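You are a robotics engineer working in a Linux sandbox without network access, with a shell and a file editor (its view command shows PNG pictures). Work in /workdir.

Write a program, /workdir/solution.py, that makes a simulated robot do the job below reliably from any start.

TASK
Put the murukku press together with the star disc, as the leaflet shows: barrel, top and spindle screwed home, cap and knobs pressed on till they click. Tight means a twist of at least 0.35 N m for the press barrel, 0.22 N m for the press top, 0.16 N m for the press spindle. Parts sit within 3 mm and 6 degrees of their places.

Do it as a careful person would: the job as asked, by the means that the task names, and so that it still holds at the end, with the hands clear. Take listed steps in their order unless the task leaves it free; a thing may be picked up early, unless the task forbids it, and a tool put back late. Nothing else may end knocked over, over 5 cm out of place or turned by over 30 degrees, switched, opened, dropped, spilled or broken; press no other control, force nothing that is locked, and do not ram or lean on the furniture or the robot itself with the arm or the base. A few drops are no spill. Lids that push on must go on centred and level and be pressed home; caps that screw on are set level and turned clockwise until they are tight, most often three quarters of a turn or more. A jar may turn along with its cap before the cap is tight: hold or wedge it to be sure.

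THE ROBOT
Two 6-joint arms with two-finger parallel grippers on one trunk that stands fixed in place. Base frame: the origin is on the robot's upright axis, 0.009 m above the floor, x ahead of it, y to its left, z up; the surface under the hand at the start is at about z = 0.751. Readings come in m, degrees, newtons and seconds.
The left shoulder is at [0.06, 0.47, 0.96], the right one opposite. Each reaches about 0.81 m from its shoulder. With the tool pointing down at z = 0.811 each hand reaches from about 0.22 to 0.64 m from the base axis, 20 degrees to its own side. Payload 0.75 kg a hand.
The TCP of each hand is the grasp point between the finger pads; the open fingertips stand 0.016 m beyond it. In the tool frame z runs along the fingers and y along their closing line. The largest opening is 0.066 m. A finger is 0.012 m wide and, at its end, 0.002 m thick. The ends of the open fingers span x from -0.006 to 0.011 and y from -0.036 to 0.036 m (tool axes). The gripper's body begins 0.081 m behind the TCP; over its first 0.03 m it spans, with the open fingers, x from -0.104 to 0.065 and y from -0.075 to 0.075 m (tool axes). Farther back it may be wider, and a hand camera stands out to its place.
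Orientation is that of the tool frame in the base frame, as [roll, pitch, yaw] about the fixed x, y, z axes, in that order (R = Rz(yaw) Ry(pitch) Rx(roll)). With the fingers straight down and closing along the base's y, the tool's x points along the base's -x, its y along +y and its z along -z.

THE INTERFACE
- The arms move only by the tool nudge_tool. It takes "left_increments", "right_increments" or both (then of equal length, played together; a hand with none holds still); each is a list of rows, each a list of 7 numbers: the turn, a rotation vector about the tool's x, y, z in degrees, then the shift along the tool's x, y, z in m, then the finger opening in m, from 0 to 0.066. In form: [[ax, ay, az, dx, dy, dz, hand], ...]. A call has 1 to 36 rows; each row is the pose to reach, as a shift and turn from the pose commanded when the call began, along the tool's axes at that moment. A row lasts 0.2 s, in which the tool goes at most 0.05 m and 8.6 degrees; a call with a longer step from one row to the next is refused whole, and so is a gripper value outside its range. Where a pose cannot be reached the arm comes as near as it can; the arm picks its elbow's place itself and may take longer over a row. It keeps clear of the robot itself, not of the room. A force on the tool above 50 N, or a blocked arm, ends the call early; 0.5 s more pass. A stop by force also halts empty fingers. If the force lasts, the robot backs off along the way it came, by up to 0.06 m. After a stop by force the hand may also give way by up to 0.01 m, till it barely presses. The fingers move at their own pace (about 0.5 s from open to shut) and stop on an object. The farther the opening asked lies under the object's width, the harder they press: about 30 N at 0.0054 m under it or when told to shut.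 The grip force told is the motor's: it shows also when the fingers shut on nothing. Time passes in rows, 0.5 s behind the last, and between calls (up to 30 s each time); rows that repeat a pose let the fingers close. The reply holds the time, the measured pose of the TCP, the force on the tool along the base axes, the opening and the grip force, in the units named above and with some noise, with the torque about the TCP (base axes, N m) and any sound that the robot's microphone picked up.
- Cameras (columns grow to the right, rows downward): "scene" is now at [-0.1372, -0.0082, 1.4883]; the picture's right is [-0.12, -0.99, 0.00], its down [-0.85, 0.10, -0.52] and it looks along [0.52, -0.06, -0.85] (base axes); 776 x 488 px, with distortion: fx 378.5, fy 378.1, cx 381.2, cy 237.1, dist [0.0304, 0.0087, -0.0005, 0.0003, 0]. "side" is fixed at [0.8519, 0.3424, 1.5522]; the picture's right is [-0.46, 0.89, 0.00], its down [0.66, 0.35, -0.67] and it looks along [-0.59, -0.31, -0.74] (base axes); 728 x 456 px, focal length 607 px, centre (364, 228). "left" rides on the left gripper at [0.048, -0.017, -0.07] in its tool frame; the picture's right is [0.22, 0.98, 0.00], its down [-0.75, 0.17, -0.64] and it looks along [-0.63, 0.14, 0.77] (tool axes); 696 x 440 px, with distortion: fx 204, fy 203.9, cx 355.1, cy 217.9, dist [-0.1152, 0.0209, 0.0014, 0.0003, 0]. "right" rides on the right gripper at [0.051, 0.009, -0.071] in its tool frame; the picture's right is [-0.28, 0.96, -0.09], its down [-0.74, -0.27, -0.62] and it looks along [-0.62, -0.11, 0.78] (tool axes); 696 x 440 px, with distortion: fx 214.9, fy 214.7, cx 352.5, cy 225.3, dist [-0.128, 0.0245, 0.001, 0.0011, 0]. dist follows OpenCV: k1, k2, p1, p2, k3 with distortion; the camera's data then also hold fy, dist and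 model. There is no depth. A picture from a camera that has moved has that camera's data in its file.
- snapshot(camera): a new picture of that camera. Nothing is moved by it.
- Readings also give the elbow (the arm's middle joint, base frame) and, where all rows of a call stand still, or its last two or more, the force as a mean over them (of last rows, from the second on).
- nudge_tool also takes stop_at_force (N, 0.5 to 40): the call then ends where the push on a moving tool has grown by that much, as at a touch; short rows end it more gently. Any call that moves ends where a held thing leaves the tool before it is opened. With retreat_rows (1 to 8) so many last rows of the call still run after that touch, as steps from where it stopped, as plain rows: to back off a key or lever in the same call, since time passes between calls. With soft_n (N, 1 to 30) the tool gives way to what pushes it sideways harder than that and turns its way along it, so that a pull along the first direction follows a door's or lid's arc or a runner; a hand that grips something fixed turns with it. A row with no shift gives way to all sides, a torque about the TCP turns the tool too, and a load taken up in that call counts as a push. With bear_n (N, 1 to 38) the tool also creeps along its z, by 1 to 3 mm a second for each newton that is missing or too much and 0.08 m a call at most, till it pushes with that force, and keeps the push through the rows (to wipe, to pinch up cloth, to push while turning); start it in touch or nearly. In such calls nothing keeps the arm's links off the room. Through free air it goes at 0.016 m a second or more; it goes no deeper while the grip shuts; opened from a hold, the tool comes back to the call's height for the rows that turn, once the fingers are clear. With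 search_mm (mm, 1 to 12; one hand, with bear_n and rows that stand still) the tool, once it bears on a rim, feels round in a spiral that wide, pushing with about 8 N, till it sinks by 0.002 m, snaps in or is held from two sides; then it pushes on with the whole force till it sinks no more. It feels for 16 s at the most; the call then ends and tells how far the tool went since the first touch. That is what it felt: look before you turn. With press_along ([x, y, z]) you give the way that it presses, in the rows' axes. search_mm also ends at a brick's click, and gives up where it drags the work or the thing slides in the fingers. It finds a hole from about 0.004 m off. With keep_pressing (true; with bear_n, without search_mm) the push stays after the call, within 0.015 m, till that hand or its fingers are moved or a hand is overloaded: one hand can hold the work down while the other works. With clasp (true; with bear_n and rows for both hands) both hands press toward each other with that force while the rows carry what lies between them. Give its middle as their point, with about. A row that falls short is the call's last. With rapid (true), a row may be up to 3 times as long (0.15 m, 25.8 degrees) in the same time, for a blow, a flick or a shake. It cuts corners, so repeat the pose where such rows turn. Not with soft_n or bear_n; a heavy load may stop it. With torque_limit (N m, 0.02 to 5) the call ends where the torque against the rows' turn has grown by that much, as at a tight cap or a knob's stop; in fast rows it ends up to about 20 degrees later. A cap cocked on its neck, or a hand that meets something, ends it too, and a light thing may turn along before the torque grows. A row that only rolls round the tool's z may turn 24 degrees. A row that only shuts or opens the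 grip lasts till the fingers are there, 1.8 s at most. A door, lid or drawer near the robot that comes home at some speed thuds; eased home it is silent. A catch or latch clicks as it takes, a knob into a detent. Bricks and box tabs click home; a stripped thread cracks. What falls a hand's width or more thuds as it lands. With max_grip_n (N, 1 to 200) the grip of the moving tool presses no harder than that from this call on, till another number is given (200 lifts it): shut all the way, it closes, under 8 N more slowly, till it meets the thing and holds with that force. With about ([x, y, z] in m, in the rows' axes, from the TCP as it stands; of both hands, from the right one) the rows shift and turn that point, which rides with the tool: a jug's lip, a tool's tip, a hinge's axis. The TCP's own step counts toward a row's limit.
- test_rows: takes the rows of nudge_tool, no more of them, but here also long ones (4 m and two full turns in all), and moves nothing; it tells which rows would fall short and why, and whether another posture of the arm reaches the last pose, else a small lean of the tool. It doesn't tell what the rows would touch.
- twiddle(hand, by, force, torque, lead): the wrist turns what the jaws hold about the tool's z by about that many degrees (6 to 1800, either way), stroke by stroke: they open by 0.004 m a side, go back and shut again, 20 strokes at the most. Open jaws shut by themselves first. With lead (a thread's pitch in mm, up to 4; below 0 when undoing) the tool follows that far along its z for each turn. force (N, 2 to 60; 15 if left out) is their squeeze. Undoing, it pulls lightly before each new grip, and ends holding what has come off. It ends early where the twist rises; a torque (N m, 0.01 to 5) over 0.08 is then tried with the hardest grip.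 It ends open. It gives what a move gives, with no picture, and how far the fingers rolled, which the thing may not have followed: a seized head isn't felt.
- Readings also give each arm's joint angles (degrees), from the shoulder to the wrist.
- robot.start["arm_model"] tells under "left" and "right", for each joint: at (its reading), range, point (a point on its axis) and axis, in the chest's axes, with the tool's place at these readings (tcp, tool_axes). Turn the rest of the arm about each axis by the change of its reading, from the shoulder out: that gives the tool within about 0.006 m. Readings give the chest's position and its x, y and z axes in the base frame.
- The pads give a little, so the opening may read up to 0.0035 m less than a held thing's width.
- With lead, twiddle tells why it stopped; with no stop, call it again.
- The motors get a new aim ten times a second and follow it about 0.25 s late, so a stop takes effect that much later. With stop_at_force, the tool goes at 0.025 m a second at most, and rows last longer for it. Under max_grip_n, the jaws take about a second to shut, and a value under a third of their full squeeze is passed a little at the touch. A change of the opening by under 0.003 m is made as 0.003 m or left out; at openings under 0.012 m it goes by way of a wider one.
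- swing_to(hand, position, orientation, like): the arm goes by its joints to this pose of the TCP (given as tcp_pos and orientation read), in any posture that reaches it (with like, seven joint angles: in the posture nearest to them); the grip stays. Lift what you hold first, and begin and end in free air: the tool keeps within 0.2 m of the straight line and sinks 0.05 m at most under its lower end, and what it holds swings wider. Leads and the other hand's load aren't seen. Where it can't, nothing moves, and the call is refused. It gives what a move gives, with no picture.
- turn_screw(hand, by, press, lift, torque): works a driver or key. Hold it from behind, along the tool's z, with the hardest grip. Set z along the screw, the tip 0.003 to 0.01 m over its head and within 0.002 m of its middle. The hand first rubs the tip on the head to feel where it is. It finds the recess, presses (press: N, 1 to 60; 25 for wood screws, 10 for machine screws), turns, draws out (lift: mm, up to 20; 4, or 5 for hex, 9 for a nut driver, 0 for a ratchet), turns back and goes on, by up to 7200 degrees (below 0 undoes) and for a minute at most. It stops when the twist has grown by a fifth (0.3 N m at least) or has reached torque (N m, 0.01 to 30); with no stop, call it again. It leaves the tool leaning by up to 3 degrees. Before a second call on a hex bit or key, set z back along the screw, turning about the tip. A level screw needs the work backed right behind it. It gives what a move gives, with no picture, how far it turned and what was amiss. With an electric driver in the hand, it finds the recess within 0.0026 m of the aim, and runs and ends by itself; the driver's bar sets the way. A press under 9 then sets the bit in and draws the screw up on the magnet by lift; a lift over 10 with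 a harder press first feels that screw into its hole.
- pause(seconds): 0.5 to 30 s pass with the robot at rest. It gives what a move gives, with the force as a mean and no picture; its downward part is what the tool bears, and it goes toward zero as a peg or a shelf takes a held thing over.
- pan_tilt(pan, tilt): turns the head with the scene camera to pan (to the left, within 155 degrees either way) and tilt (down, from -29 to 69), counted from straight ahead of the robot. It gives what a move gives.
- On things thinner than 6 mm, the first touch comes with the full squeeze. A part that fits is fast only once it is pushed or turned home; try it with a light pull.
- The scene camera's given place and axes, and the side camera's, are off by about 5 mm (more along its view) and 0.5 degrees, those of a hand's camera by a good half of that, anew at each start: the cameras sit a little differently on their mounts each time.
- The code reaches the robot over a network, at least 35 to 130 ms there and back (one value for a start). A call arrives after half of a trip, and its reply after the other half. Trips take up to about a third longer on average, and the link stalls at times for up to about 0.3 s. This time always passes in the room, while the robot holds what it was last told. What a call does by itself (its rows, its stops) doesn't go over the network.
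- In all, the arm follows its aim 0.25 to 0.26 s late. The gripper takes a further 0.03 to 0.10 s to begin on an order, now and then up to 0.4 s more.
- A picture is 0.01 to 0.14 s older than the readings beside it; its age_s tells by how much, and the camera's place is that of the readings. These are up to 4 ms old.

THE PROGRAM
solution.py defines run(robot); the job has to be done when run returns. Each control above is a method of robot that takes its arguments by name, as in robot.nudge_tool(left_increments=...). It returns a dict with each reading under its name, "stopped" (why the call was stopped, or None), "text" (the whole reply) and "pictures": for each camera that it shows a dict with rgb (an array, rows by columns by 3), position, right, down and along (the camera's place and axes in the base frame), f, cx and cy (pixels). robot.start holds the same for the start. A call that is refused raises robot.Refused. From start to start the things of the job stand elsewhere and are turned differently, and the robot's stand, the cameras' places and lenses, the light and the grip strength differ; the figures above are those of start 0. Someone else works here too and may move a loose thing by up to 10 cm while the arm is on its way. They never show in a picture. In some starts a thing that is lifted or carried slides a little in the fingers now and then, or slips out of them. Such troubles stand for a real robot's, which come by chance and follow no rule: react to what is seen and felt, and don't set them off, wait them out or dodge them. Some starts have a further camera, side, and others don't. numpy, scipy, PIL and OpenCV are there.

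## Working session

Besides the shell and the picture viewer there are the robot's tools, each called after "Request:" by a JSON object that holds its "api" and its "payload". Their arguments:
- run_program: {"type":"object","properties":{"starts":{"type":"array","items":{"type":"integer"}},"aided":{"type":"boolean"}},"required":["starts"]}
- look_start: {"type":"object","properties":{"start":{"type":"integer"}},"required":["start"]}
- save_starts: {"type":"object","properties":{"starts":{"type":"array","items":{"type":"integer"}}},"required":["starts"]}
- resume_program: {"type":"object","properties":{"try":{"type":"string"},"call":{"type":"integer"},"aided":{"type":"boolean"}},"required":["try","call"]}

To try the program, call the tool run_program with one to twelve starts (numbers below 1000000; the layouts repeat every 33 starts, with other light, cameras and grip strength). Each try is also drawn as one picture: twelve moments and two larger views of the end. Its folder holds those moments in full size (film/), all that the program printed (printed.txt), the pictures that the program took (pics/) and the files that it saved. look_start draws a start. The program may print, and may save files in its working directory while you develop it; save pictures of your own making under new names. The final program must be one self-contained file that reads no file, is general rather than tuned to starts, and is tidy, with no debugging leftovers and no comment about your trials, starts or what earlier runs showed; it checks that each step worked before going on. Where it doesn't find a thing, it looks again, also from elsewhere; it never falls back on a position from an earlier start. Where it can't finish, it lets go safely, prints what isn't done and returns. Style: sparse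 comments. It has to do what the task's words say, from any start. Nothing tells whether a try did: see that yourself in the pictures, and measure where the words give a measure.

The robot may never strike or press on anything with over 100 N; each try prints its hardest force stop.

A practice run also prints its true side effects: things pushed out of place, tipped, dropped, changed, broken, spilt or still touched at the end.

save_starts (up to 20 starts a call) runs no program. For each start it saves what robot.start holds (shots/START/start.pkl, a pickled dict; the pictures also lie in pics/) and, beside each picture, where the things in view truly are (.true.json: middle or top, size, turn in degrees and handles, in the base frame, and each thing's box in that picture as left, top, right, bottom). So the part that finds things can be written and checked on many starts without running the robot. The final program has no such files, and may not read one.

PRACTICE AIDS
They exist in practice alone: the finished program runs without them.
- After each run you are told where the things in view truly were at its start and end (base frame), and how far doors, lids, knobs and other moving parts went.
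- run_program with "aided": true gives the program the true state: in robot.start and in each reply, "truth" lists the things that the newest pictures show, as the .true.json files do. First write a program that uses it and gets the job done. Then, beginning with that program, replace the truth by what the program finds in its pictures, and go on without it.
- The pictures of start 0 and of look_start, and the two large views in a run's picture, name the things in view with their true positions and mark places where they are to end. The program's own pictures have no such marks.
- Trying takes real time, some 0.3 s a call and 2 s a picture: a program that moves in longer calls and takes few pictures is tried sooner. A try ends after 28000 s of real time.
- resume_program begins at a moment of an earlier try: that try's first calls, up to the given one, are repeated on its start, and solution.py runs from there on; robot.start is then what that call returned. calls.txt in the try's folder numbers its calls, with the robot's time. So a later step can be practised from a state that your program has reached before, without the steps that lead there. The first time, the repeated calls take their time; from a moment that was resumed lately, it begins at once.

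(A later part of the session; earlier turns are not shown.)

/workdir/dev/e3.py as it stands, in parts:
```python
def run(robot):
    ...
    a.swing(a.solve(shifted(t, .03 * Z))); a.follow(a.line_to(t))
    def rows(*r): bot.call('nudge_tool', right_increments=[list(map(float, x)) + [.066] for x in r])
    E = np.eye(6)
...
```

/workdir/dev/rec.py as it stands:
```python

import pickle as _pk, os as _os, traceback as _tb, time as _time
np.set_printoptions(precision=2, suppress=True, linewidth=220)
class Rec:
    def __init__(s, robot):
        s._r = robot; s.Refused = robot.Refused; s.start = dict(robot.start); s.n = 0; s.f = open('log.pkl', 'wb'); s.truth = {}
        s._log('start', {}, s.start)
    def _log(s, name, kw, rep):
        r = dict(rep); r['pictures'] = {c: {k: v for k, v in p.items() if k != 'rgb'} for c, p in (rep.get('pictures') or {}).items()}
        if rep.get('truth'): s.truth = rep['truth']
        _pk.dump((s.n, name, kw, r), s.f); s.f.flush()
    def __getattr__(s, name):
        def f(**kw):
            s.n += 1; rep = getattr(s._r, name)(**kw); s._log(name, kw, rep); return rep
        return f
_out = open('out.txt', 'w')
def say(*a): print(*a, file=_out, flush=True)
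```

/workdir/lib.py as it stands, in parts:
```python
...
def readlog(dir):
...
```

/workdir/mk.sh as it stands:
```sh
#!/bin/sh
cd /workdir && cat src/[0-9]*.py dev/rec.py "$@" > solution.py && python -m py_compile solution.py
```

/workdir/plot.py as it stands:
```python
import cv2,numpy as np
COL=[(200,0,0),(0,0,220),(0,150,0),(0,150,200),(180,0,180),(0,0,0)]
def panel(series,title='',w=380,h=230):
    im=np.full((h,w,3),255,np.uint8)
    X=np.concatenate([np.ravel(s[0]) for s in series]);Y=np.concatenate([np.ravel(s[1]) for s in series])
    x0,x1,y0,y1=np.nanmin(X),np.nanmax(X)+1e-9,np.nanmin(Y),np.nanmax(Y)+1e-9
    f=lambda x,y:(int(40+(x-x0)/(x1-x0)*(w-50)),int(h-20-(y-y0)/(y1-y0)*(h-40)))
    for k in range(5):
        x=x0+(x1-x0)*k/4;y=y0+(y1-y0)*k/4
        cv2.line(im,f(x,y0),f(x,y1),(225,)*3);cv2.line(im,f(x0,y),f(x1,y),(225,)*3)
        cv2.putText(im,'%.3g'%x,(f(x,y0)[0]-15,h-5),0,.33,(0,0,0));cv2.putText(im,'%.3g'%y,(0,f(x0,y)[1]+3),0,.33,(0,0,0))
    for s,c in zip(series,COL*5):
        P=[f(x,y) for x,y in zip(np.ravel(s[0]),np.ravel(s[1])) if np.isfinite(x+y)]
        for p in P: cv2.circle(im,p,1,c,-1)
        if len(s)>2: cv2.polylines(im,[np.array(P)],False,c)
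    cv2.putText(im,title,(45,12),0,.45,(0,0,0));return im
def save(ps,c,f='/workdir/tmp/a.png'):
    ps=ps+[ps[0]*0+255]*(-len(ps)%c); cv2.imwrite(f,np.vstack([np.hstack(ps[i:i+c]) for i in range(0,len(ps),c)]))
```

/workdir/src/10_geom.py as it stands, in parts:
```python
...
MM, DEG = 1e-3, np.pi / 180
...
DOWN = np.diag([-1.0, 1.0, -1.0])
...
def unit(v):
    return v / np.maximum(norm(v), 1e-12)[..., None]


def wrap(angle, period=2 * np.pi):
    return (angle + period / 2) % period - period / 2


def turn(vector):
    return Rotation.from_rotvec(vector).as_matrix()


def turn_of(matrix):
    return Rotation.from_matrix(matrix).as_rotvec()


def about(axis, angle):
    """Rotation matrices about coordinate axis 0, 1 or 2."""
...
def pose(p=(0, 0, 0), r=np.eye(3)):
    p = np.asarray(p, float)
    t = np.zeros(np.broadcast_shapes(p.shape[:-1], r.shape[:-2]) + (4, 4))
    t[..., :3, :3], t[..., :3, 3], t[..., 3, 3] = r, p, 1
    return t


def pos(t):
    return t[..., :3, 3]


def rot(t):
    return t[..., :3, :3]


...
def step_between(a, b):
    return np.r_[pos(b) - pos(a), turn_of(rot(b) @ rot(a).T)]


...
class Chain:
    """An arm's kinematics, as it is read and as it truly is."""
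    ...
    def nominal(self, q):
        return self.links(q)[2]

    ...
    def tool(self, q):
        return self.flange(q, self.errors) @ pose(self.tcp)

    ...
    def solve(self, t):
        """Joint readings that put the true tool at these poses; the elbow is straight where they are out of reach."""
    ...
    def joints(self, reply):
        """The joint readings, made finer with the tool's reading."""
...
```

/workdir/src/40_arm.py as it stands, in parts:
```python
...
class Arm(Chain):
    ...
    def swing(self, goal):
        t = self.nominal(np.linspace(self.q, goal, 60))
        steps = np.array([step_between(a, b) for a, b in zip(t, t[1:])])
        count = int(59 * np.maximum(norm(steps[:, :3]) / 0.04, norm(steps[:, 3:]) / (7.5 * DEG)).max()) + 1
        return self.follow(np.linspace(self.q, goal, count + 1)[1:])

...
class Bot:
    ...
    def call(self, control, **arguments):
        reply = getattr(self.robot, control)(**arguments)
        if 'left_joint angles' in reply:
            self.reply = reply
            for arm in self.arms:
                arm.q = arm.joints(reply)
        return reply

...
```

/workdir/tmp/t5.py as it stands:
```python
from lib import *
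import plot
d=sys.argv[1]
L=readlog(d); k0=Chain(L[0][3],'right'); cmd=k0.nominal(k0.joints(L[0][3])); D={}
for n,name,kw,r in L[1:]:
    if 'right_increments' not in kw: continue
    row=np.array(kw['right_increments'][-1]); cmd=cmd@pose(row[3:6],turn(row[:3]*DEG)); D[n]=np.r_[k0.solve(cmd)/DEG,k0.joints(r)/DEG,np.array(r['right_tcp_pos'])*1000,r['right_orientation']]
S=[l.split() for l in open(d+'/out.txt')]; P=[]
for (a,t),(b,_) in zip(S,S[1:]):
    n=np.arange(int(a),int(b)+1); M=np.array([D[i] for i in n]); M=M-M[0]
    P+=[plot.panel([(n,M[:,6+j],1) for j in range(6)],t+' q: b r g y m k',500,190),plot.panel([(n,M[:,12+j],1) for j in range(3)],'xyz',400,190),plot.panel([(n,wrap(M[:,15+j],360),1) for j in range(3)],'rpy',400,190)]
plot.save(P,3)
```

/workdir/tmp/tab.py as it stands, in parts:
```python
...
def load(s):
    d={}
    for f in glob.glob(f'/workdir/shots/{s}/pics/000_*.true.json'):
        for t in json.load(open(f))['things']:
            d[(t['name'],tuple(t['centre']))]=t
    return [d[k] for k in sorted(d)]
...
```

Request:
{"api": "run_program", "payload": {"starts": [0], "aided": true}}

```text
start 0: the program ran to its end; ended at 184 s after 216 calls; force stops 0; side effects: none; picture: runs/008_start0/film.png
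truly, at the start (base frame, m): press stand middle [0.413, -0.03, 0.79], turned -84.0 degrees; star disc middle [0.329, 0.19, 0.77], turned -84.0 degrees; press piston middle [0.388, 0.383, 0.788], turned 20.0 degrees; cross handle middle [0.467, -0.204, 0.772], turned 30.0 degrees; press barrel middle [0.428, 0.273, 0.797], turned -17.0 degrees; press top middle [0.448, 0.1, 0.776], turned -23.0 degrees; press spindle middle [0.308, -0.074, 0.761], turned 145.0 degrees; spindle cap middle [0.331, -0.365, 0.757], turned 45.0 degrees; wooden knob middle [0.489, -0.323, 0.771], turned -129.0 degrees; wooden knob middle [0.428, -0.299, 0.771], turned 114.0 degrees; spindle board middle [0.417, -0.233, 0.77], turned -94.0 degrees; ribbon disc middle [0.332, 0.107, 0.77], turned -92.0 degrees; disc board middle [0.387, 0.187, 0.76], turned -92.0 degrees; pinhole disc middle [0.336, 0.27, 0.77], turned -92.0 degrees; murukku leaflet middle [0.6, 0.104, 0.884], turned -90.0 degrees
truly, at the end (base frame, m): press stand middle [0.413, -0.03, 0.79], turned -84.0 degrees; star disc middle [0.329, 0.19, 0.77], turned -84.0 degrees; press piston middle [0.388, 0.383, 0.788], turned 20.0 degrees; cross handle middle [0.467, -0.204, 0.772], turned 30.0 degrees; press barrel middle [0.428, 0.273, 0.797], turned -17.0 degrees; press top middle [0.448, 0.1, 0.776], turned -23.0 degrees; press spindle middle [0.308, -0.074, 0.761], turned 145.0 degrees; spindle cap middle [0.331, -0.365, 0.757], turned 45.0 degrees; wooden knob middle [0.489, -0.323, 0.771], turned -129.0 degrees; wooden knob middle [0.428, -0.299, 0.771], turned 114.0 degrees; ribbon disc middle [0.332, 0.107, 0.77], turned -92.0 degrees; spindle board middle [0.417, -0.233, 0.77], turned -94.0 degrees; murukku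 leaflet middle [0.6, 0.104, 0.884], turned -90.0 degrees; disc board middle [0.387, 0.187, 0.76], turned -92.0 degrees; press lever middle [0.455, 0.697, 0.819], turned to -0.0 degrees (shut 0.0, open 140.0); pinhole disc middle [0.336, 0.27, 0.77], turned -92.0 degrees
truly, parts that move: press lever turns from 0 (shut) to 140 (open) degrees: -0 at the start, -0 to -0 on the way, -0 at the end; press plate turns from 0 (shut) to 112 (open) degrees: -0 at the start, -0 to -0 on the way, -0 at the end
```

```bash
cd /workdir && python -m tmp.t5 runs/008_start0
```

```text
(no output)
```

View /workdir/tmp/a.png

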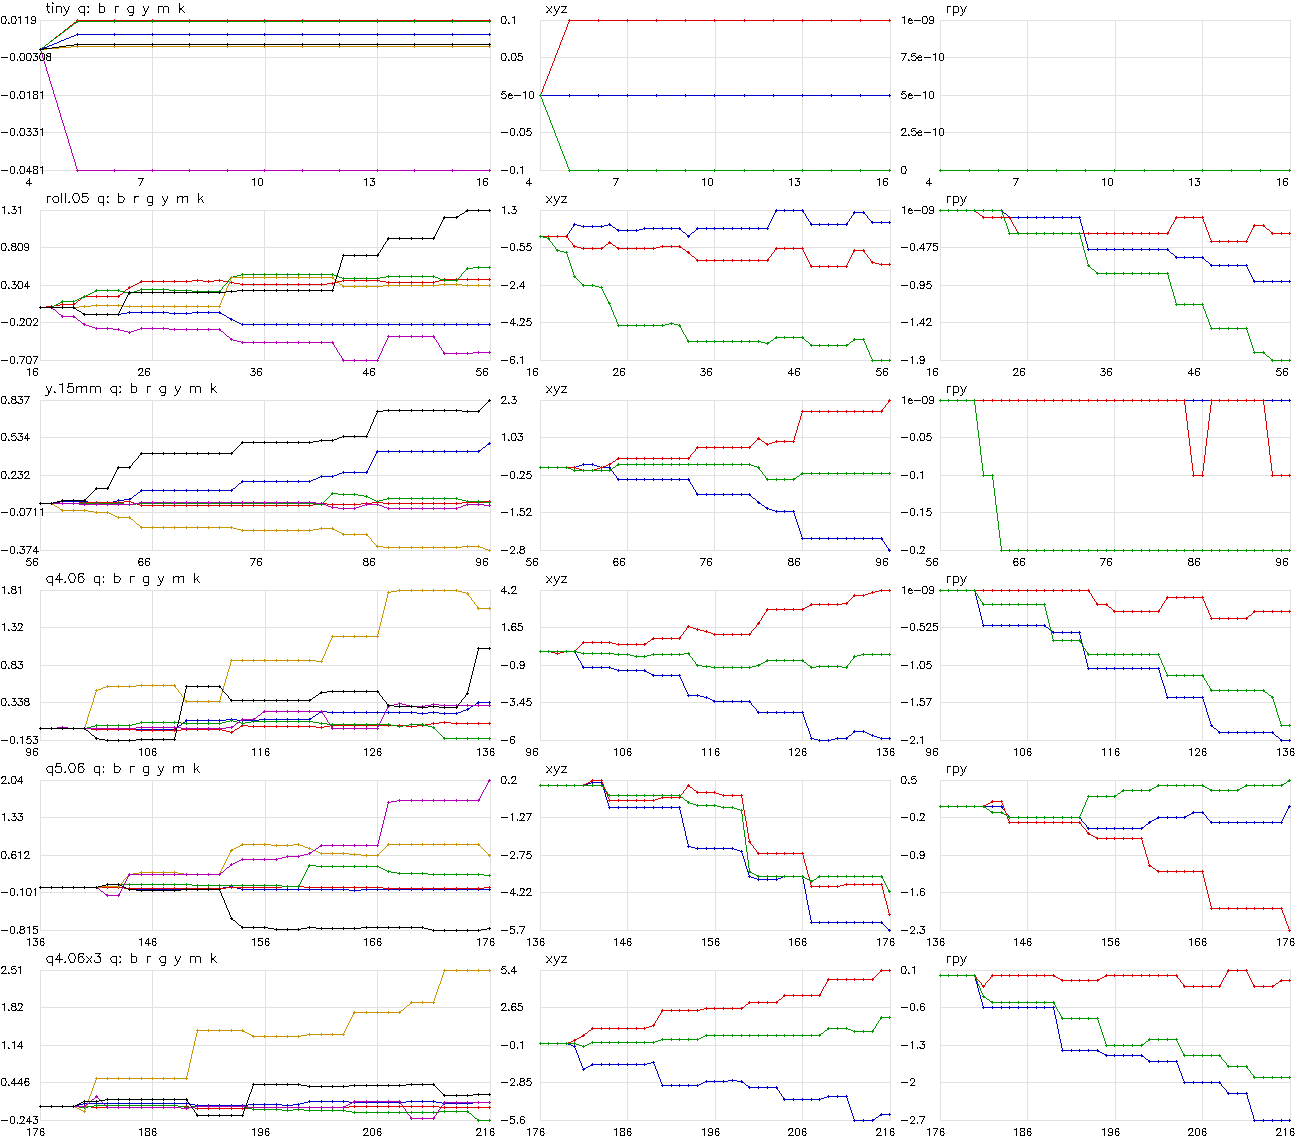

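```bash
cd /workdir && cat > tmp/t6.py <<'EOF'
from lib import *
L=readlog('runs/008_start0'); k0=Chain(L[0][3],'right'); last=None
for n,name,kw,r in L[3:137]:
    v=np.r_[np.delete(r['right_joint angles'],2),np.array(r['right_tcp_pos'])*1000,np.array(r['right_elbow'])*1000]
    if last is None or abs(v-last).max()>0: print(n,'%.2f'%(r['clock']-L[n-1][3]['clock']),' '.join('%.1f'%x for x in v))
    last=v
print(np.diff([l[3]['clock'] for l in L[16:60]]))
EOF
python -m tmp.t6; sed -n 17,20p runs/008_start0/calls.txt;  sed -n 58,59p runs/008_start0/calls.txt
```

```text
3 3.80 51.3 20.7 81.6 -1.8 54.0 1.9 398.3 -55.1 972.9 160.8 -344.2 1220.0
4 1.10 51.2 22.4 83.8 -0.5 48.7 1.5 401.1 -48.1 950.0 166.2 -338.0 1214.9
5 0.70 51.2 22.5 83.8 -0.5 48.6 1.5 401.1 -48.0 949.9 166.2 -338.0 1214.9
17 0.70 51.2 22.5 83.8 -0.5 48.6 1.5 401.1 -48.0 949.8 166.2 -338.0 1214.9
18 0.80 51.2 22.5 83.9 -0.5 48.5 1.5 401.1 -48.0 949.2 166.0 -338.1 1213.9
19 0.70 51.2 22.5 83.9 -0.5 48.5 1.5 401.1 -48.0 949.1 166.0 -338.1 1213.9
20 0.70 51.1 22.6 83.9 -0.5 48.4 1.4 401.7 -48.5 947.9 166.9 -337.0 1213.9
21 0.80 51.1 22.6 84.0 -0.5 48.3 1.4 401.6 -48.6 947.5 166.9 -337.0 1213.9
23 0.80 51.1 22.6 84.0 -0.5 48.3 1.4 401.6 -48.6 947.4 166.9 -337.0 1213.9
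24 0.70 51.1 22.7 84.0 -0.5 48.3 1.7 401.7 -48.3 946.6 166.9 -337.0 1213.9
25 0.80 51.1 22.8 84.0 -0.5 48.3 1.7 401.4 -48.6 945.5 166.9 -337.0 1213.0
28 0.80 51.1 22.8 84.0 -0.5 48.3 1.7 401.5 -48.6 945.5 166.9 -337.0 1213.0
30 0.70 51.1 22.8 84.0 -0.5 48.3 1.7 401.5 -48.5 945.5 166.9 -337.0 1213.0
31 0.80 51.1 22.8 84.0 -0.5 48.3 1.7 401.5 -48.5 945.6 166.9 -337.0 1213.0
32 0.70 51.1 22.8 84.0 -0.5 48.3 1.7 401.5 -48.5 945.5 166.9 -337.0 1213.0
33 0.80 51.0 22.8 84.2 -0.1 48.2 1.7 401.1 -48.8 944.7 168.1 -336.9 1213.1
34 0.70 51.0 22.8 84.2 -0.1 48.1 1.7 401.5 -49.2 944.7 168.1 -336.9 1213.1
42 0.70 51.0 22.8 84.2 -0.1 48.1 1.7 401.5 -49.2 944.6 168.1 -336.9 1213.1
43 0.80 51.0 22.8 84.2 -0.2 47.9 2.2 402.4 -48.6 944.9 168.1 -336.9 1213.1
47 0.70 51.0 22.8 84.2 -0.2 48.2 2.4 401.7 -49.5 944.5 168.1 -336.9 1213.1
52 0.70 51.0 22.8 84.2 -0.2 48.0 2.7 402.3 -48.7 944.8 168.1 -336.9 1213.1
54 0.70 51.0 22.8 84.3 -0.2 48.0 2.8 401.8 -49.3 943.8 168.1 -336.9 1213.1
55 0.80 51.0 22.8 84.3 -0.2 48.0 2.8 401.8 -49.4 943.8 168.1 -336.9 1213.1
58 0.70 51.0 22.8 84.3 -0.3 48.0 2.8 401.8 -49.4 943.8 168.1 -336.9 1213.1
60 0.80 51.0 22.8 84.3 -0.3 48.0 2.8 401.8 -49.4 943.7 168.1 -336.9 1213.1
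61 0.70 51.0 22.8 84.3 -0.3 48.0 2.9 401.9 -49.5 943.7 168.1 -336.9 1213.1
63 0.80 51.0 22.8 84.3 -0.3 48.0 3.1 401.8 -49.4 943.7 168.1 -336.9 1213.1
64 0.70 51.0 22.8 84.3 -0.3 48.0 3.1 401.8 -49.3 943.7 168.1 -336.9 1213.1
65 0.80 51.1 22.8 84.3 -0.4 48.0 3.2 401.4 -49.1 943.9 168.1 -336.9 1213.1
74 0.70 51.2 22.8 84.3 -0.4 48.0 3.3 400.9 -48.7 943.9 167.1 -337.0 1213.0
81 0.70 51.2 22.8 84.3 -0.4 48.0 3.3 400.6 -48.4 943.8 167.1 -337.0 1213.0
82 0.80 51.2 22.8 84.4 -0.4 48.0 3.3 400.4 -48.6 943.4 167.1 -337.0 1213.0
83 0.70 51.2 22.8 84.4 -0.5 48.0 3.3 400.3 -48.5 943.4 167.1 -337.0 1213.0
86 0.80 51.4 22.8 84.4 -0.6 48.0 3.5 399.4 -47.5 943.6 167.0 -335.9 1213.0
96 0.80 51.5 22.8 84.4 -0.6 48.0 3.6 399.0 -47.1 943.6 167.0 -335.9 1213.0
98 0.70 51.5 22.8 84.4 -0.6 48.0 3.6 399.0 -47.2 943.6 167.0 -335.9 1213.0
99 0.80 51.5 22.8 84.4 -0.6 48.0 3.6 399.0 -47.1 943.6 167.0 -335.9 1213.0
101 0.80 51.5 22.8 84.4 -0.1 48.0 3.5 397.9 -46.5 943.5 167.0 -335.9 1213.0
102 0.70 51.5 22.8 84.4 0.0 48.0 3.5 397.9 -46.5 943.5 167.0 -335.9 1213.0
105 0.70 51.5 22.8 84.4 0.0 48.0 3.5 397.7 -46.6 943.4 167.0 -335.9 1213.0
107 0.70 51.5 22.8 84.4 0.0 48.0 3.5 397.7 -46.6 943.3 167.0 -335.9 1213.0
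109 0.70 51.6 22.8 84.4 -0.2 48.0 4.2 397.4 -46.2 943.4 166.1 -336.1 1213.0
113 0.80 51.6 22.8 84.4 0.3 48.0 4.0 396.0 -45.4 943.5 166.1 -336.1 1213.0
114 0.70 51.6 22.9 84.4 0.3 48.1 4.0 396.0 -45.6 942.7 166.8 -336.1 1213.0
115 0.80 51.6 22.9 84.4 0.3 48.1 4.0 395.9 -45.7 942.6 166.8 -336.1 1213.0
116 0.70 51.6 22.9 84.4 0.3 48.2 4.0 395.6 -45.9 942.5 166.8 -336.1 1213.0
121 0.70 51.7 22.9 84.4 0.3 48.2 4.1 394.9 -45.2 942.7 165.9 -335.0 1213.0
122 0.70 51.7 22.9 84.4 0.6 48.0 4.1 394.9 -44.2 943.0 165.9 -335.0 1213.0
127 0.70 51.6 22.9 84.4 1.2 48.3 3.9 393.1 -43.9 942.5 166.1 -335.9 1213.0
128 0.80 51.6 22.9 84.3 1.2 48.3 3.9 393.0 -43.9 942.6 166.1 -335.9 1213.0
129 0.70 51.6 22.9 84.4 1.2 48.3 3.9 393.0 -43.9 942.6 166.1 -335.9 1213.0
130 0.70 51.6 22.9 84.4 1.2 48.3 3.9 393.1 -43.9 942.6 166.1 -335.9 1213.0
131 0.80 51.6 22.9 84.3 1.2 48.3 3.9 393.1 -43.8 942.5 166.1 -335.1 1212.8
132 0.70 51.6 22.9 84.2 1.2 48.3 3.9 393.6 -43.3 943.3 166.1 -335.1 1212.8
133 0.80 51.6 22.9 84.2 1.2 48.3 3.9 393.6 -43.3 943.4 166.1 -335.1 1212.8
134 0.70 51.7 22.9 84.2 1.2 48.3 4.1 393.3 -43.1 943.4 166.1 -335.1 1212.8
135 0.80 51.8 22.9 84.2 1.0 48.3 4.7 393.1 -42.9 943.4 166.1 -335.1 1212.8
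[0.7 0.8 0.7 0.7 0.8 0.7 0.8 0.7 0.8 0.7 0.7 0.8 0.7 0.7 0.8 0.7 0.8 0.7 0.7 0.8 0.7 0.8 0.7 0.8 0.7 0.7 0.8 0.7 0.8 0.7 0.7 0.8 0.7 0.8 0.7 0.7 0.8 0.7 0.8 0.7 0.8 0.7 0.7]
17 20.8 s nudge_tool
18 21.6 s nudge_tool
19 22.3 s nudge_tool
20 23.0 s nudge_tool
58 51.2 s nudge_tool
59 51.9 s nudge_tool
```

```bash
cd /workdir && cat > tmp/t6.py <<'EOF'
from lib import *
L=readlog('runs/008_start0'); k0=Chain(L[0][3],'right'); cmd=k0.nominal(k0.joints(L[0][3])); C=[];Q=[]
for n,name,kw,r in L[1:]:
    if 'right_increments' not in kw: continue
    row=np.array(kw['right_increments'][-1]); cmd=cmd@pose(row[3:6],turn(row[:3]*DEG))
    if n>=16: C.append(cmd); Q.append(k0.joints(r))
C=np.array(C);Q=np.array(Q); rng=np.random.default_rng(0)
rd=lambda x,s:np.round(x/s)*s if s else x
def orth(M):
    for _ in range(3): M=1.5*M-.5*M@np.swapaxes(M,-1,-2)@M
    return M
Rf=Rotation.from_matrix
H={'none':lambda R:R,'mat.01':lambda R:orth(rd(R,.01)),'mat.02':lambda R:orth(rd(R,.02)),'rv.01':lambda R:turn(rd(turn_of(R),.01)),'q.005':lambda R:Rotation.from_quat(rd(Rf(R).as_quat(),.005)).as_matrix(),'q.01':lambda R:Rotation.from_quat(rd(Rf(R).as_quat(),.01)).as_matrix(),
 'eu.5':lambda R:Rotation.from_euler('xyz',rd(Rf(R).as_euler('xyz'),.5*DEG)).as_matrix()}
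F=np.array([.13,.8,.42,.12,.2,.13])*DEG
def cost(x,h,ps):
    R=(turn(x[:,:3])[:,None]@rot(C)); R=H[h](R.reshape(-1,3,3)).reshape(R.shape); A=k0.solve(pose(rd(pos(C)+x[:,None,3:],ps),R))
    q=np.tile(Q[0],(len(x),1)); P=[]
    for i in range(len(C)): q=np.clip(q,A[:,i]-F,A[:,i]+F); P.append(q)
    d=np.diff(np.array(P)-Q[:,None],axis=0)[...,3:]/DEG
    return np.sqrt((d**2).mean((0,2)))
for h in H:
  for ps in(0,.001):
    x=rng.uniform(-1,1,(1500,6))*np.r_[[.35*DEG]*3,[.0006]*3]
    for it in range(4):
        c=cost(x,h,ps); b=x[np.argsort(c)[:20]]; x=np.repeat(b,20,0)+rng.normal(size=(400,6))*np.r_[[.04*DEG]*3,[.0002]*3]*.7**it
    print(h,ps,c.min(),b[0,:3]/DEG,b[0,3:]/MM)
EOF
time python -m tmp.t6
```

```text
none 0 0.10854273197911857 [-0.4  -0.09  0.07] [-0.32  0.62 -0.17]
none 0.001 0.10806594016857657 [ 0.01 -0.07  0.21] [ 0.55  0.13 -0.28]
mat.01 0 0.11207275129926476 [-0.27 -0.04  0.19] [ 0.77 -0.25 -0.55]
mat.01 0.001 0.1108314698025089 [-0.32 -0.29  0.29] [ 0.39 -0.29 -0.15]
mat.02 0 0.13876410993842447 [ 0.26 -0.2  -0.27] [ 0.07 -0.9  -0.75]
mat.02 0.001 0.1396825056112179 [ 0.35 -0.29 -0.01] [-0.5   0.25 -0.02]
rv.01 0 0.13284858406049274 [-0.    0.02 -0.34] [ 0.65 -0.28  0.59]
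rv.01 0.001 0.13419507644669798 [-0.22  0.29  0.02] [0.46 0.7  0.57]
q.005 0 0.14377060618395499 [ 0.06  0.06 -0.26] [ 1.2  -0.38  0.24]
q.005 0.001 0.14392312367437118 [ 0.05  0.07 -0.24] [0.09 0.32 0.57]
q.01 0 0.17759947893076664 [0.24 0.38 0.27] [-0.42 -0.27 -0.15]
q.01 0.001 0.1704675981032085 [0.25 0.42 0.08] [-0.92  0.54 -1.03]
eu.5 0 0.14970600860003308 [-0.18  0.18  0.25] [ 0.77 -0.19  0.18]
eu.5 0.001 0.14639071721160218 [-0.17  0.19  0.07] [ 0.43 -0.11  0.46]
real	0m7.680s
user	0m7.338s
sys	0m0.516s
```

```bash
cd /workdir && python - <<'EOF'
s=open('tmp/t6.py').read()
s=s.replace("for h in H:","""H={}
for g in(.002,.0025,.003,1/300,1/256,.004,.0045):
    H['q%.4f'%g]=lambda R,g=g:Rotation.from_quat(rd(Rf(R).as_quat(),g)).as_matrix()
for g in(.005,.0075,.5*DEG): H['rv%.4f'%g]=lambda R,g=g:turn(rd(turn_of(R),g))
for h in H:""").replace("for ps in(0,.001)","for ps in(0,)").replace("(1500,6)","(5000,6)")
open('tmp/t6.py','w').write(s)
EOF
time python -m tmp.t6
```

```text
q0.0020 0 0.11193068734212362 [0.14 0.13 0.03] [ 0.29  0.47 -0.21]
q0.0025 0 0.11558122512407111 [-0.17  0.2  -0.19] [0.1  0.4  0.16]
q0.0030 0 0.11539274605235153 [ 0.23 -0.13 -0.03] [0.05 0.25 0.35]
q0.0033 0 0.12013325212570902 [-0.13  0.23  0.3 ] [-0.17  0.28 -0.25]
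q0.0039 0 0.12292979678415765 [ 0.02 -0.24 -0.28] [-0.42  0.26 -0.26]
q0.0040 0 0.12598608555761906 [ 0.3  -0.18 -0.04] [ 0.72 -0.13 -0.55]
q0.0045 0 0.13150149304967612 [0.28 0.14 0.48] [-0.03 -0.66  0.74]
rv0.0050 0 0.10931842714868262 [-0.33  0.34 -0.12] [-0.43  0.24  0.17]
rv0.0075 0 0.12030092118063992 [-0.33  0.24 -0.28] [-0.39  0.32  0.35]
rv0.0087 0 0.12829745090523878 [ 0.07  0.   -0.28] [ 0.22  0.43 -0.14]
real	0m13.890s
user	0m11.969s
sys	0m2.110s
```

```bash
cd /workdir && cat > tmp/t7.py <<'EOF'
from lib import *
L=readlog('runs/008_start0'); k0=Chain(L[0][3],'right'); last=None
for n,name,kw,r in L[16:]:
    q=k0.joints(r); t=k0.nominal(q)
    if last is not None and abs(q-lq).max()>.12*DEG and not 56<n<97:
        s=step_between(last,t); print(n,(q-lq)/DEG,s[:3]/MM,s[3:]/DEG,s[3:]@rot(t)/DEG)
    last,lq=t,q
print(rot(t))
EOF
python -m tmp.t7
```

```text
24 [ 0.01  0.11 -0.03 -0.01 -0.05  0.3 ] [ 0.1   0.29 -0.79] [ 0.05  0.11 -0.25] [0.   0.03 0.27]
33 [-0.1  -0.03  0.19  0.39 -0.13  0.01] [-0.39 -0.3  -0.8 ] [ 0.21  0.32 -0.22] [-0.25  0.04  0.36]
43 [-0.    0.05 -0.06 -0.12 -0.23  0.47] [0.88 0.58 0.3 ] [ 0.24 -0.09 -0.39] [ 0.08 -0.25  0.39]
47 [-0.01 -0.03  0.03  0.01  0.32  0.23] [-0.69 -0.89 -0.4 ] [-0.18  0.28 -0.22] [0.01 0.32 0.25]
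52 [ 0.    0.04 -0.05  0.01 -0.23  0.28] [0.58 0.78 0.3 ] [ 0.27 -0.05 -0.26] [-0.02 -0.24  0.29]
54 [ 0.   -0.    0.16 -0.01  0.    0.1 ] [-0.48 -0.58 -0.99] [-0.1   0.12 -0.08] [0.02 0.16 0.09]
101 [-0.01 -0.02  0.04  0.5   0.   -0.13] [-1.09  0.62 -0.1 ] [ 0.25  0.35 -0.04] [-0.37  0.05  0.21]
109 [ 0.11  0.01 -0.02 -0.21 -0.01  0.69] [-0.31  0.39  0.1 ] [ 0.08  0.06 -0.46] [ 0.11 -0.03  0.46]
113 [ 0.02 -0.04  0.04  0.53  0.01 -0.18] [-1.38  0.82  0.1 ] [0.26 0.35 0.03] [-0.4   0.04  0.16]
122 [-0.02  0.01 -0.02  0.32 -0.22  0.01] [-0.01  1.    0.3 ] [ 0.37  0.11 -0.13] [-0.25 -0.21  0.25]
127 [ 0.01  0.01 -0.    0.58  0.28 -0.19] [-1.78  0.29 -0.49] [0.07 0.55 0.01] [-0.41  0.32  0.19]
132 [-0.01  0.01 -0.14 -0.01 -0.01 -0.  ] [0.49 0.49 0.8 ] [ 0.1  -0.09 -0.  ] [-0.   -0.14 -0.  ]
134 [ 0.05 -0.    0.   -0.05  0.    0.18] [-0.3   0.21  0.  ] [ 0.02  0.03 -0.1 ] [0.01 0.   0.11]
135 [ 0.08  0.   -0.   -0.19 -0.01  0.58] [-0.21  0.2   0.  ] [ 0.04  0.05 -0.39] [ 0.11 -0.02  0.38]
142 [ 0.   -0.01  0.05  0.   -0.15  0.04] [ 0.12  0.21 -0.  ] [ 0.1  -0.05 -0.04] [-0.01 -0.11  0.04]
144 [-0.03 -0.02 -0.    0.23  0.4  -0.08] [-1.  -0.8 -0.4] [-0.18  0.38 -0.02] [-0.12  0.39  0.1 ]
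153 [ 0.03  0.01 -0.01  0.46  0.19 -0.57] [-1.51  0.5  -0.3 ] [-0.01  0.28  0.41] [-0.34  0.22 -0.29]
154 [-0.05 -0.   -0.    0.12  0.1  -0.16] [-0.09 -0.31 -0.1 ] [-0.04  0.1   0.07] [-0.06  0.1  -0.04]
160 [-0.01 -0.02  0.4  -0.07  0.05  0.03] [-1.   -1.8  -2.41] [-0.37  0.22 -0.02] [0.1  0.42 0.  ]
161 [ 0.    0.01 -0.01 -0.1   0.16 -0.01] [-0.1  -0.5  -0.19] [-0.18  0.02  0.04] [ 0.08  0.15 -0.08]
167 [-0.   -0.03 -0.1   0.22  0.81 -0.  ] [-1.8  -1.29 -0.2 ] [-0.4   0.59 -0.04] [-0.12  0.7   0.14]
176 [ 0.    0.03 -0.03 -0.21  0.39  0.04] [-0.3  -1.22 -0.6 ] [-0.42  0.1   0.04] [ 0.19  0.38 -0.1 ]
181 [-0.   -0.02  0.03  0.6   0.19 -0.  ] [-1.69  0.41 -0.2 ] [ 0.2   0.57 -0.17] [-0.44  0.23  0.38]
182 [ 0.   -0.    0.    0.   -0.2   0.04] [0.41 0.5  0.3 ] [ 0.17 -0.11 -0.04] [-0.02 -0.2   0.04]
190 [-0.04 -0.03  0.02  0.89  0.03 -0.31] [-1.7   1.12  0.19] [ 0.44  0.59 -0.02] [-0.67  0.07  0.3 ]
195 [ 0.02  0.01 -0.07 -0.12 -0.02  0.58] [0.31 0.21 0.31] [ 0.1   0.05 -0.47] [ 0.08 -0.08  0.48]
204 [-0.01  0.01 -0.03  0.4   0.11  0.01] [-0.91  0.48 -0.01] [ 0.17  0.37 -0.14] [-0.3   0.11  0.28]
209 [ 0.01  0.   -0.01  0.19 -0.31  0.02] [0.2  1.19 0.5 ] [ 0.37 -0.05 -0.08] [-0.18 -0.31  0.13]
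212 [-0.03 -0.03  0.03  0.59  0.3  -0.2 ] [-1.69  0.02 -0.2 ] [ 0.08  0.57 -0.01] [-0.42  0.33  0.21]
215 [ 0.01  0.   -0.16 -0.   -0.    0.01] [0.39 0.68 0.99] [ 0.13 -0.1   0.01] [-0.02 -0.16 -0.02]
[[-0.66 -0.73  0.19]
 [-0.65  0.68  0.34]
 [-0.38  0.1  -0.92]]
```

```bash
cd /workdir && python - <<'EOF'
s=open('tmp/t6.py').read()
i=s.index("H={}\nfor g"); j=s.index("for h in H:")
s=s[:i]+"""H={}
def gs(R,i,j,g):
    R=rd(R,g); a=unit(R[...,i]); b=unit(R[...,j]-(R[...,j]*a).sum(-1,keepdims=True)*a); M=np.zeros_like(R); M[...,i]=a; M[...,j]=b; M[...,3-i-j]=np.cross(a,b)*(1 if (j-i)%3==1 else -1); return M
for i in range(3):
  for j in range(3):
    for g in(.01,1/128):
      if i!=j: H[f'gs{i}{j} {g}']=lambda R,i=i,j=j,g=g:gs(R,i,j,g)
"""+s[j:]
open('tmp/t6.py','w').write(s)
EOF
time python -m tmp.t6
```

```text
gs01 0.01 0 0.14149926796610413 [-0.3  -0.3   0.11] [-0.2   0.36 -0.26]
gs01 0.0078125 0 0.1236661610286212 [ 0.07 -0.29 -0.04] [-0.65 -0.42 -0.82]
gs02 0.01 0 0.1327907621193058 [ 0.11  0.13 -0.35] [-0.27 -0.42 -0.36]
gs02 0.0078125 0 0.11750783984832527 [ 0.23 -0.2   0.34] [-0.04 -0.47 -0.26]
gs10 0.01 0 0.13343776154217746 [0.18 0.03 0.18] [ 0.19 -0.04 -0.2 ]
gs10 0.0078125 0 0.12262683777872832 [-0.32  0.05  0.07] [-0.43  0.44 -1.  ]
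gs12 0.01 0 0.13058247971910072 [ 0.35 -0.13  0.17] [0.54 0.01 0.03]
gs12 0.0078125 0 0.12172395493913683 [-0.17 -0.07  0.07] [-0.19  0.46 -0.07]
gs20 0.01 0 0.1365058246059191 [ 0.28  0.1  -0.26] [-0.1   0.26 -0.23]
gs20 0.0078125 0 0.11354938111434525 [ 0.24 -0.2   0.33] [ 0.79  0.04 -0.22]
gs21 0.01 0 0.13270255804577363 [ 0.27  0.06 -0.15] [ 0.15  0.31 -0.48]
gs21 0.0078125 0 0.11717794497100782 [ 0.28 -0.13  0.12] [ 0.04 -0.74 -0.57]
real	0m7.532s
user	0m6.776s
sys	0m0.959s
```

```bash
cd /workdir && python - <<'EOF'
s=open('tmp/t6.py').read()
s=s.replace("for g in(.01,1/128)","for g in(.01,)")
s=s.replace("R=(turn(x[:,:3])[:,None]@rot(C)); R=H[h](R.reshape(-1,3,3)).reshape(R.shape); A=k0.solve(pose(rd(pos(C)+x[:,None,3:],ps),R))","W=about(2,x[:,3])[:,None]; R=W@(turn(x[:,:3])[:,None]@rot(C)); R=np.swapaxes(W,-1,-2)@H[h](R.reshape(-1,3,3)).reshape(R.shape); A=k0.solve(pose(pos(C),R))")
i=s.index("for h in H:")
s=s[:i]+"""
H['mat.01']=lambda R:orth(rd(R,.01)); H['rv.01']=lambda R:turn(rd(turn_of(R),.01))
for h in H:
    ps=0; X_=rng.uniform(-1,1,(20,3000,4))*np.r_[.5,.5,.5,5]*DEG; c=np.concatenate([cost(x,h,0) for x in X_]); x=X_.reshape(-1,4)
    for it in range(4):
        b=x[np.argsort(c)[:40]]; x=np.repeat(b,20,0)+rng.normal(size=(800,4))*.05*DEG*.7**it; c=cost(x,h,ps)
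    print(h,c.min(),b[0]/DEG,flush=True)
"""
open('tmp/t6b.py','w').write(s)
EOF
time python -m tmp.t6b
```

```text
gs01 0.01 0.1351329582283858 [-0.28 -0.33  0.21  2.14]
gs02 0.01 0.1292101568646446 [-0.32  0.41 -0.37 -0.75]
gs10 0.01 0.1322048539332648 [-0.02  0.21  0.45  3.57]
gs12 0.01 0.13086611923034783 [-0.12 -0.47  0.37 -1.77]
gs20 0.01 0.13186931003603286 [ 0.37  0.23 -0.42 -4.89]
gs21 0.01 0.1275366135373892 [-0.17  0.47 -0.22 -1.09]
mat.01 0.10900527933633165 [ 0.07 -0.08 -0.49 -1.02]
rv.01 0.130002399454191 [ 0.05 -0.42  0.28  4.45]
real	1m11.362s
user	1m3.518s
sys	0m8.031s
```

```bash
cd /workdir && cat > dev/e3.py <<'EOF'
def run(robot):
    robot = Rec(robot); bot = Bot(robot)
    for a in bot.arms:
        a.swing(a.solve(pose([.3, .5 * a.side, 1.08], DOWN)))
    a = bot.arms[1]
    a.swing(a.solve(pose([.5, -.47, .98], DOWN)))
    def rows(*r, **k): bot.call('nudge_tool', right_increments=[list(map(float, x)) + [.066] for x in r], **k)
    E = np.eye(6)
    say(robot.n, 'roll.1')
    for i in range(80): rows(E[2] * .1)
    say(robot.n, 'y.2mm')
    for i in range(80): rows(E[4] * .0002)
    say(robot.n, 'z.2mm')
    for i in range(80): rows(E[5] * .0002)
    say(robot.n, 'x.2mm')
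    rows(E[3] * .02)
    for i in range(60): rows(E[3] * .0002)
    say(robot.n, 'q5.1')
    for i in range(60): rows(E[1] * .1, about=[0, 0, -.1997])
    say(robot.n, 'swing')
    r = bot.reply; p, o = np.array(r['right_tcp_pos']), np.array(r['right_orientation'])
    for i in range(30): bot.call('swing_to', hand='right', position=list(p + Y * .0002 * i), orientation=list(o + Z * .1 * i))
    say(robot.n, 'end')
EOF
./mk.sh dev/e3.py; sed -i 's/n=np.arange(int(a),int(b)+1)/n=np.arange(int(a)+1,int(b)+1)/; s/if .right_increments. not in kw: continue/kw.setdefault("right_increments",[[0]*7])/' tmp/t5.py
```

```text
(no output)
```

Request:
{"api": "run_program", "payload": {"starts": [0], "aided": true}}

```text
start 0: the program ran to its end; ended at 299 s after 394 calls; force stops 0; side effects: none; picture: runs/009_start0/film.png
truly, at the start (base frame, m): press stand middle [0.413, -0.03, 0.79], turned -84.0 degrees; star disc middle [0.329, 0.19, 0.77], turned -84.0 degrees; press piston middle [0.388, 0.383, 0.788], turned 20.0 degrees; cross handle middle [0.467, -0.204, 0.772], turned 30.0 degrees; press barrel middle [0.428, 0.273, 0.797], turned -17.0 degrees; press top middle [0.448, 0.1, 0.776], turned -23.0 degrees; press spindle middle [0.308, -0.074, 0.761], turned 145.0 degrees; spindle cap middle [0.331, -0.365, 0.757], turned 45.0 degrees; wooden knob middle [0.489, -0.323, 0.771], turned -129.0 degrees; wooden knob middle [0.428, -0.299, 0.771], turned 114.0 degrees; spindle board middle [0.417, -0.233, 0.77], turned -94.0 degrees; ribbon disc middle [0.332, 0.107, 0.77], turned -92.0 degrees; disc board middle [0.387, 0.187, 0.76], turned -92.0 degrees; pinhole disc middle [0.336, 0.27, 0.77], turned -92.0 degrees; murukku leaflet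 middle [0.6, 0.104, 0.884], turned -90.0 degrees
truly, at the end (base frame, m): press stand middle [0.413, -0.03, 0.79], turned -84.0 degrees; star disc middle [0.329, 0.19, 0.77], turned -84.0 degrees; press piston middle [0.388, 0.383, 0.788], turned 20.0 degrees; cross handle middle [0.467, -0.204, 0.772], turned 30.0 degrees; press barrel middle [0.428, 0.273, 0.797], turned -17.0 degrees; press top middle [0.448, 0.1, 0.776], turned -23.0 degrees; press spindle middle [0.308, -0.074, 0.761], turned 145.0 degrees; spindle cap middle [0.331, -0.365, 0.757], turned 45.0 degrees; wooden knob middle [0.489, -0.323, 0.771], turned -129.0 degrees; wooden knob middle [0.428, -0.299, 0.771], turned 114.0 degrees; bottle cap middle [0.564, -0.515, 0.769], turned -14.0 degrees; spindle board middle [0.417, -0.233, 0.77], turned -94.0 degrees; press lever middle [0.455, 0.697, 0.819], turned to -0.0 degrees (shut 0.0, open 140.0); press plate middle [0.429, 0.674, 0.785], turned to -0.0 degrees (shut 0.0, open 112.0); small steel bowl middle [0.765, -0.577, 0.798], turned -66.0 degrees; medium steel bowl middle [0.767, -0.575, 0.801], turned -66.0 degrees
truly, parts that move: press lever turns from 0 (shut) to 140 (open) degrees: -0 at the start, -0 to -0 on the way, -0 at the end; press plate turns from 0 (shut) to 112 (open) degrees: -0 at the start, -0 to -0 on the way, -0 at the end
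```

```bash
cd /workdir && python -m tmp.t5 runs/009_start0
```

```text
(no output)
```

View /workdir/tmp/a.png

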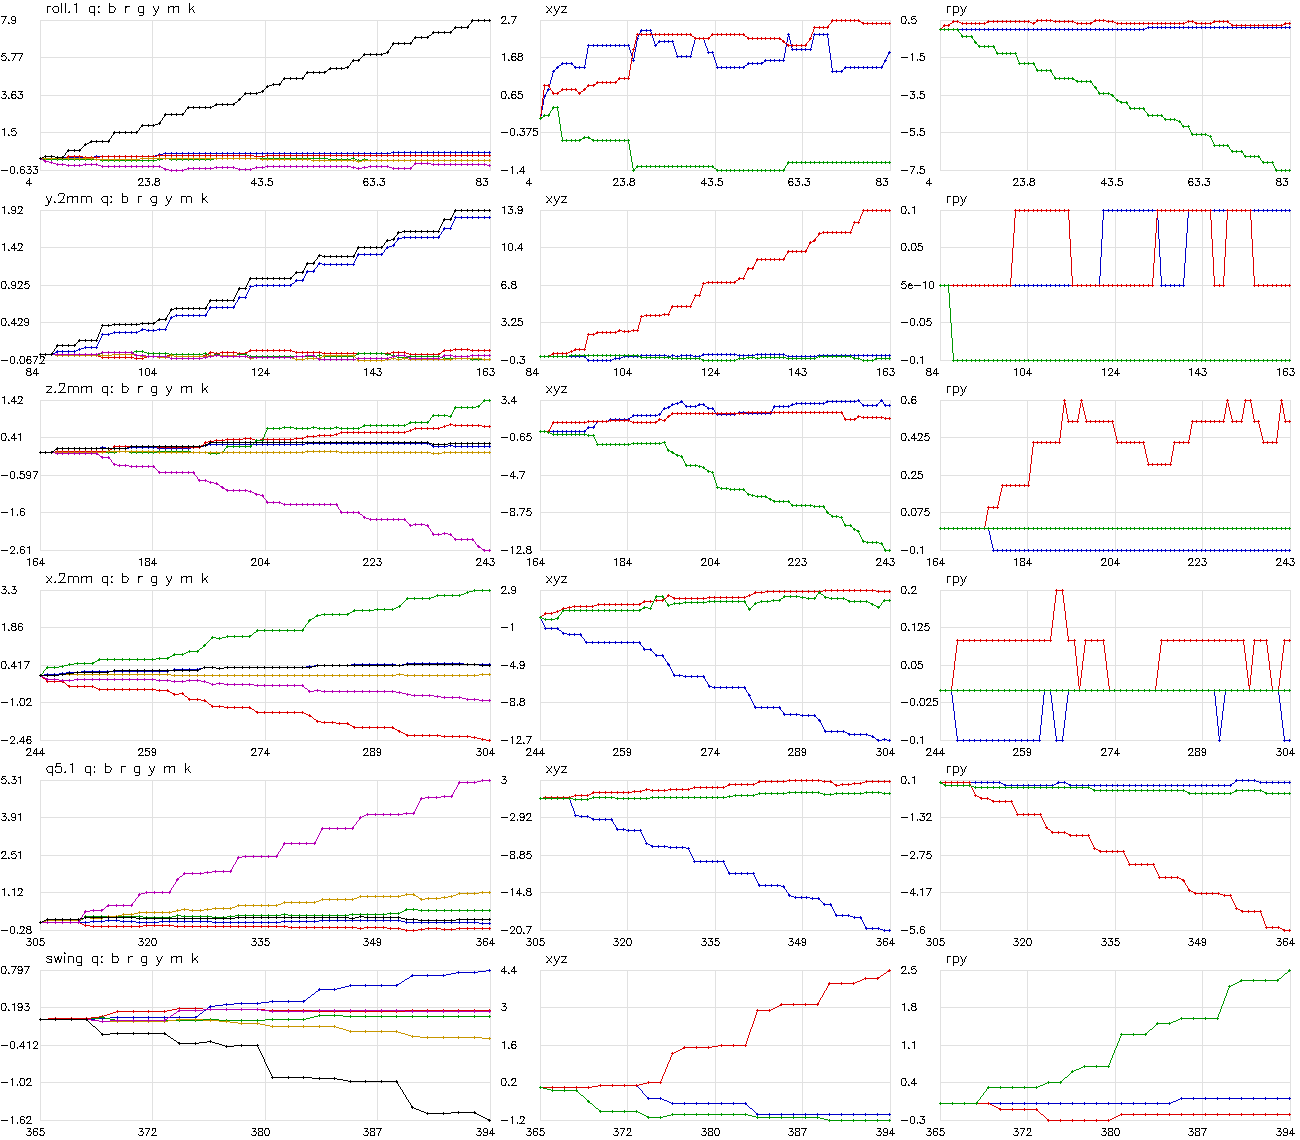

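```bash
cd /workdir && cat > tmp/t8.py <<'EOF'
from lib import *
import plot
P=[]
for d,st,h in(('007_start0',0,'right'),('005_start0',0,'right'),('006_start1',1,'left'),('006_start2',2,'right')):
  L=readlog('runs/'+d) if d[:3]!='005' else None
  if L is None: continue
  for true in(0,1):
    k=Chain(L[0][3],h)
    if true: k.errors=pickle.load(open('tmp/cal.pkl','rb'))[st][h]; print(k.errors[:6]/DEG)
    cmd=k.tool(k.joints(L[0][3])); D=[]
    for n,name,kw,r in L[1:]:
        if h+'_increments' not in kw: continue
        if r['stopped']: break
        row=np.array(kw[h+'_increments'][-1]); cmd=cmd@pose(row[3:6],turn(row[:3]*DEG)); D.append(np.r_[n,np.clip(wrap(k.solve(cmd)-k.joints(r))/DEG,-5,5)])
    D=np.array(D); P.append(plot.panel([(D[:,0],D[:,1+j],1) for j in range(6)],f'{d} true={true}',700,260))
plot.save(P,2)
EOF
python -m tmp.t8
```

```text
[ 0.05 -0.11  0.24 -0.43  0.92  3.32]
[ 0.41  0.02 -0.37 -2.75  1.37 -0.87]
[ 0.78 -0.12 -0.27 -3.09 -0.83  1.41]
```

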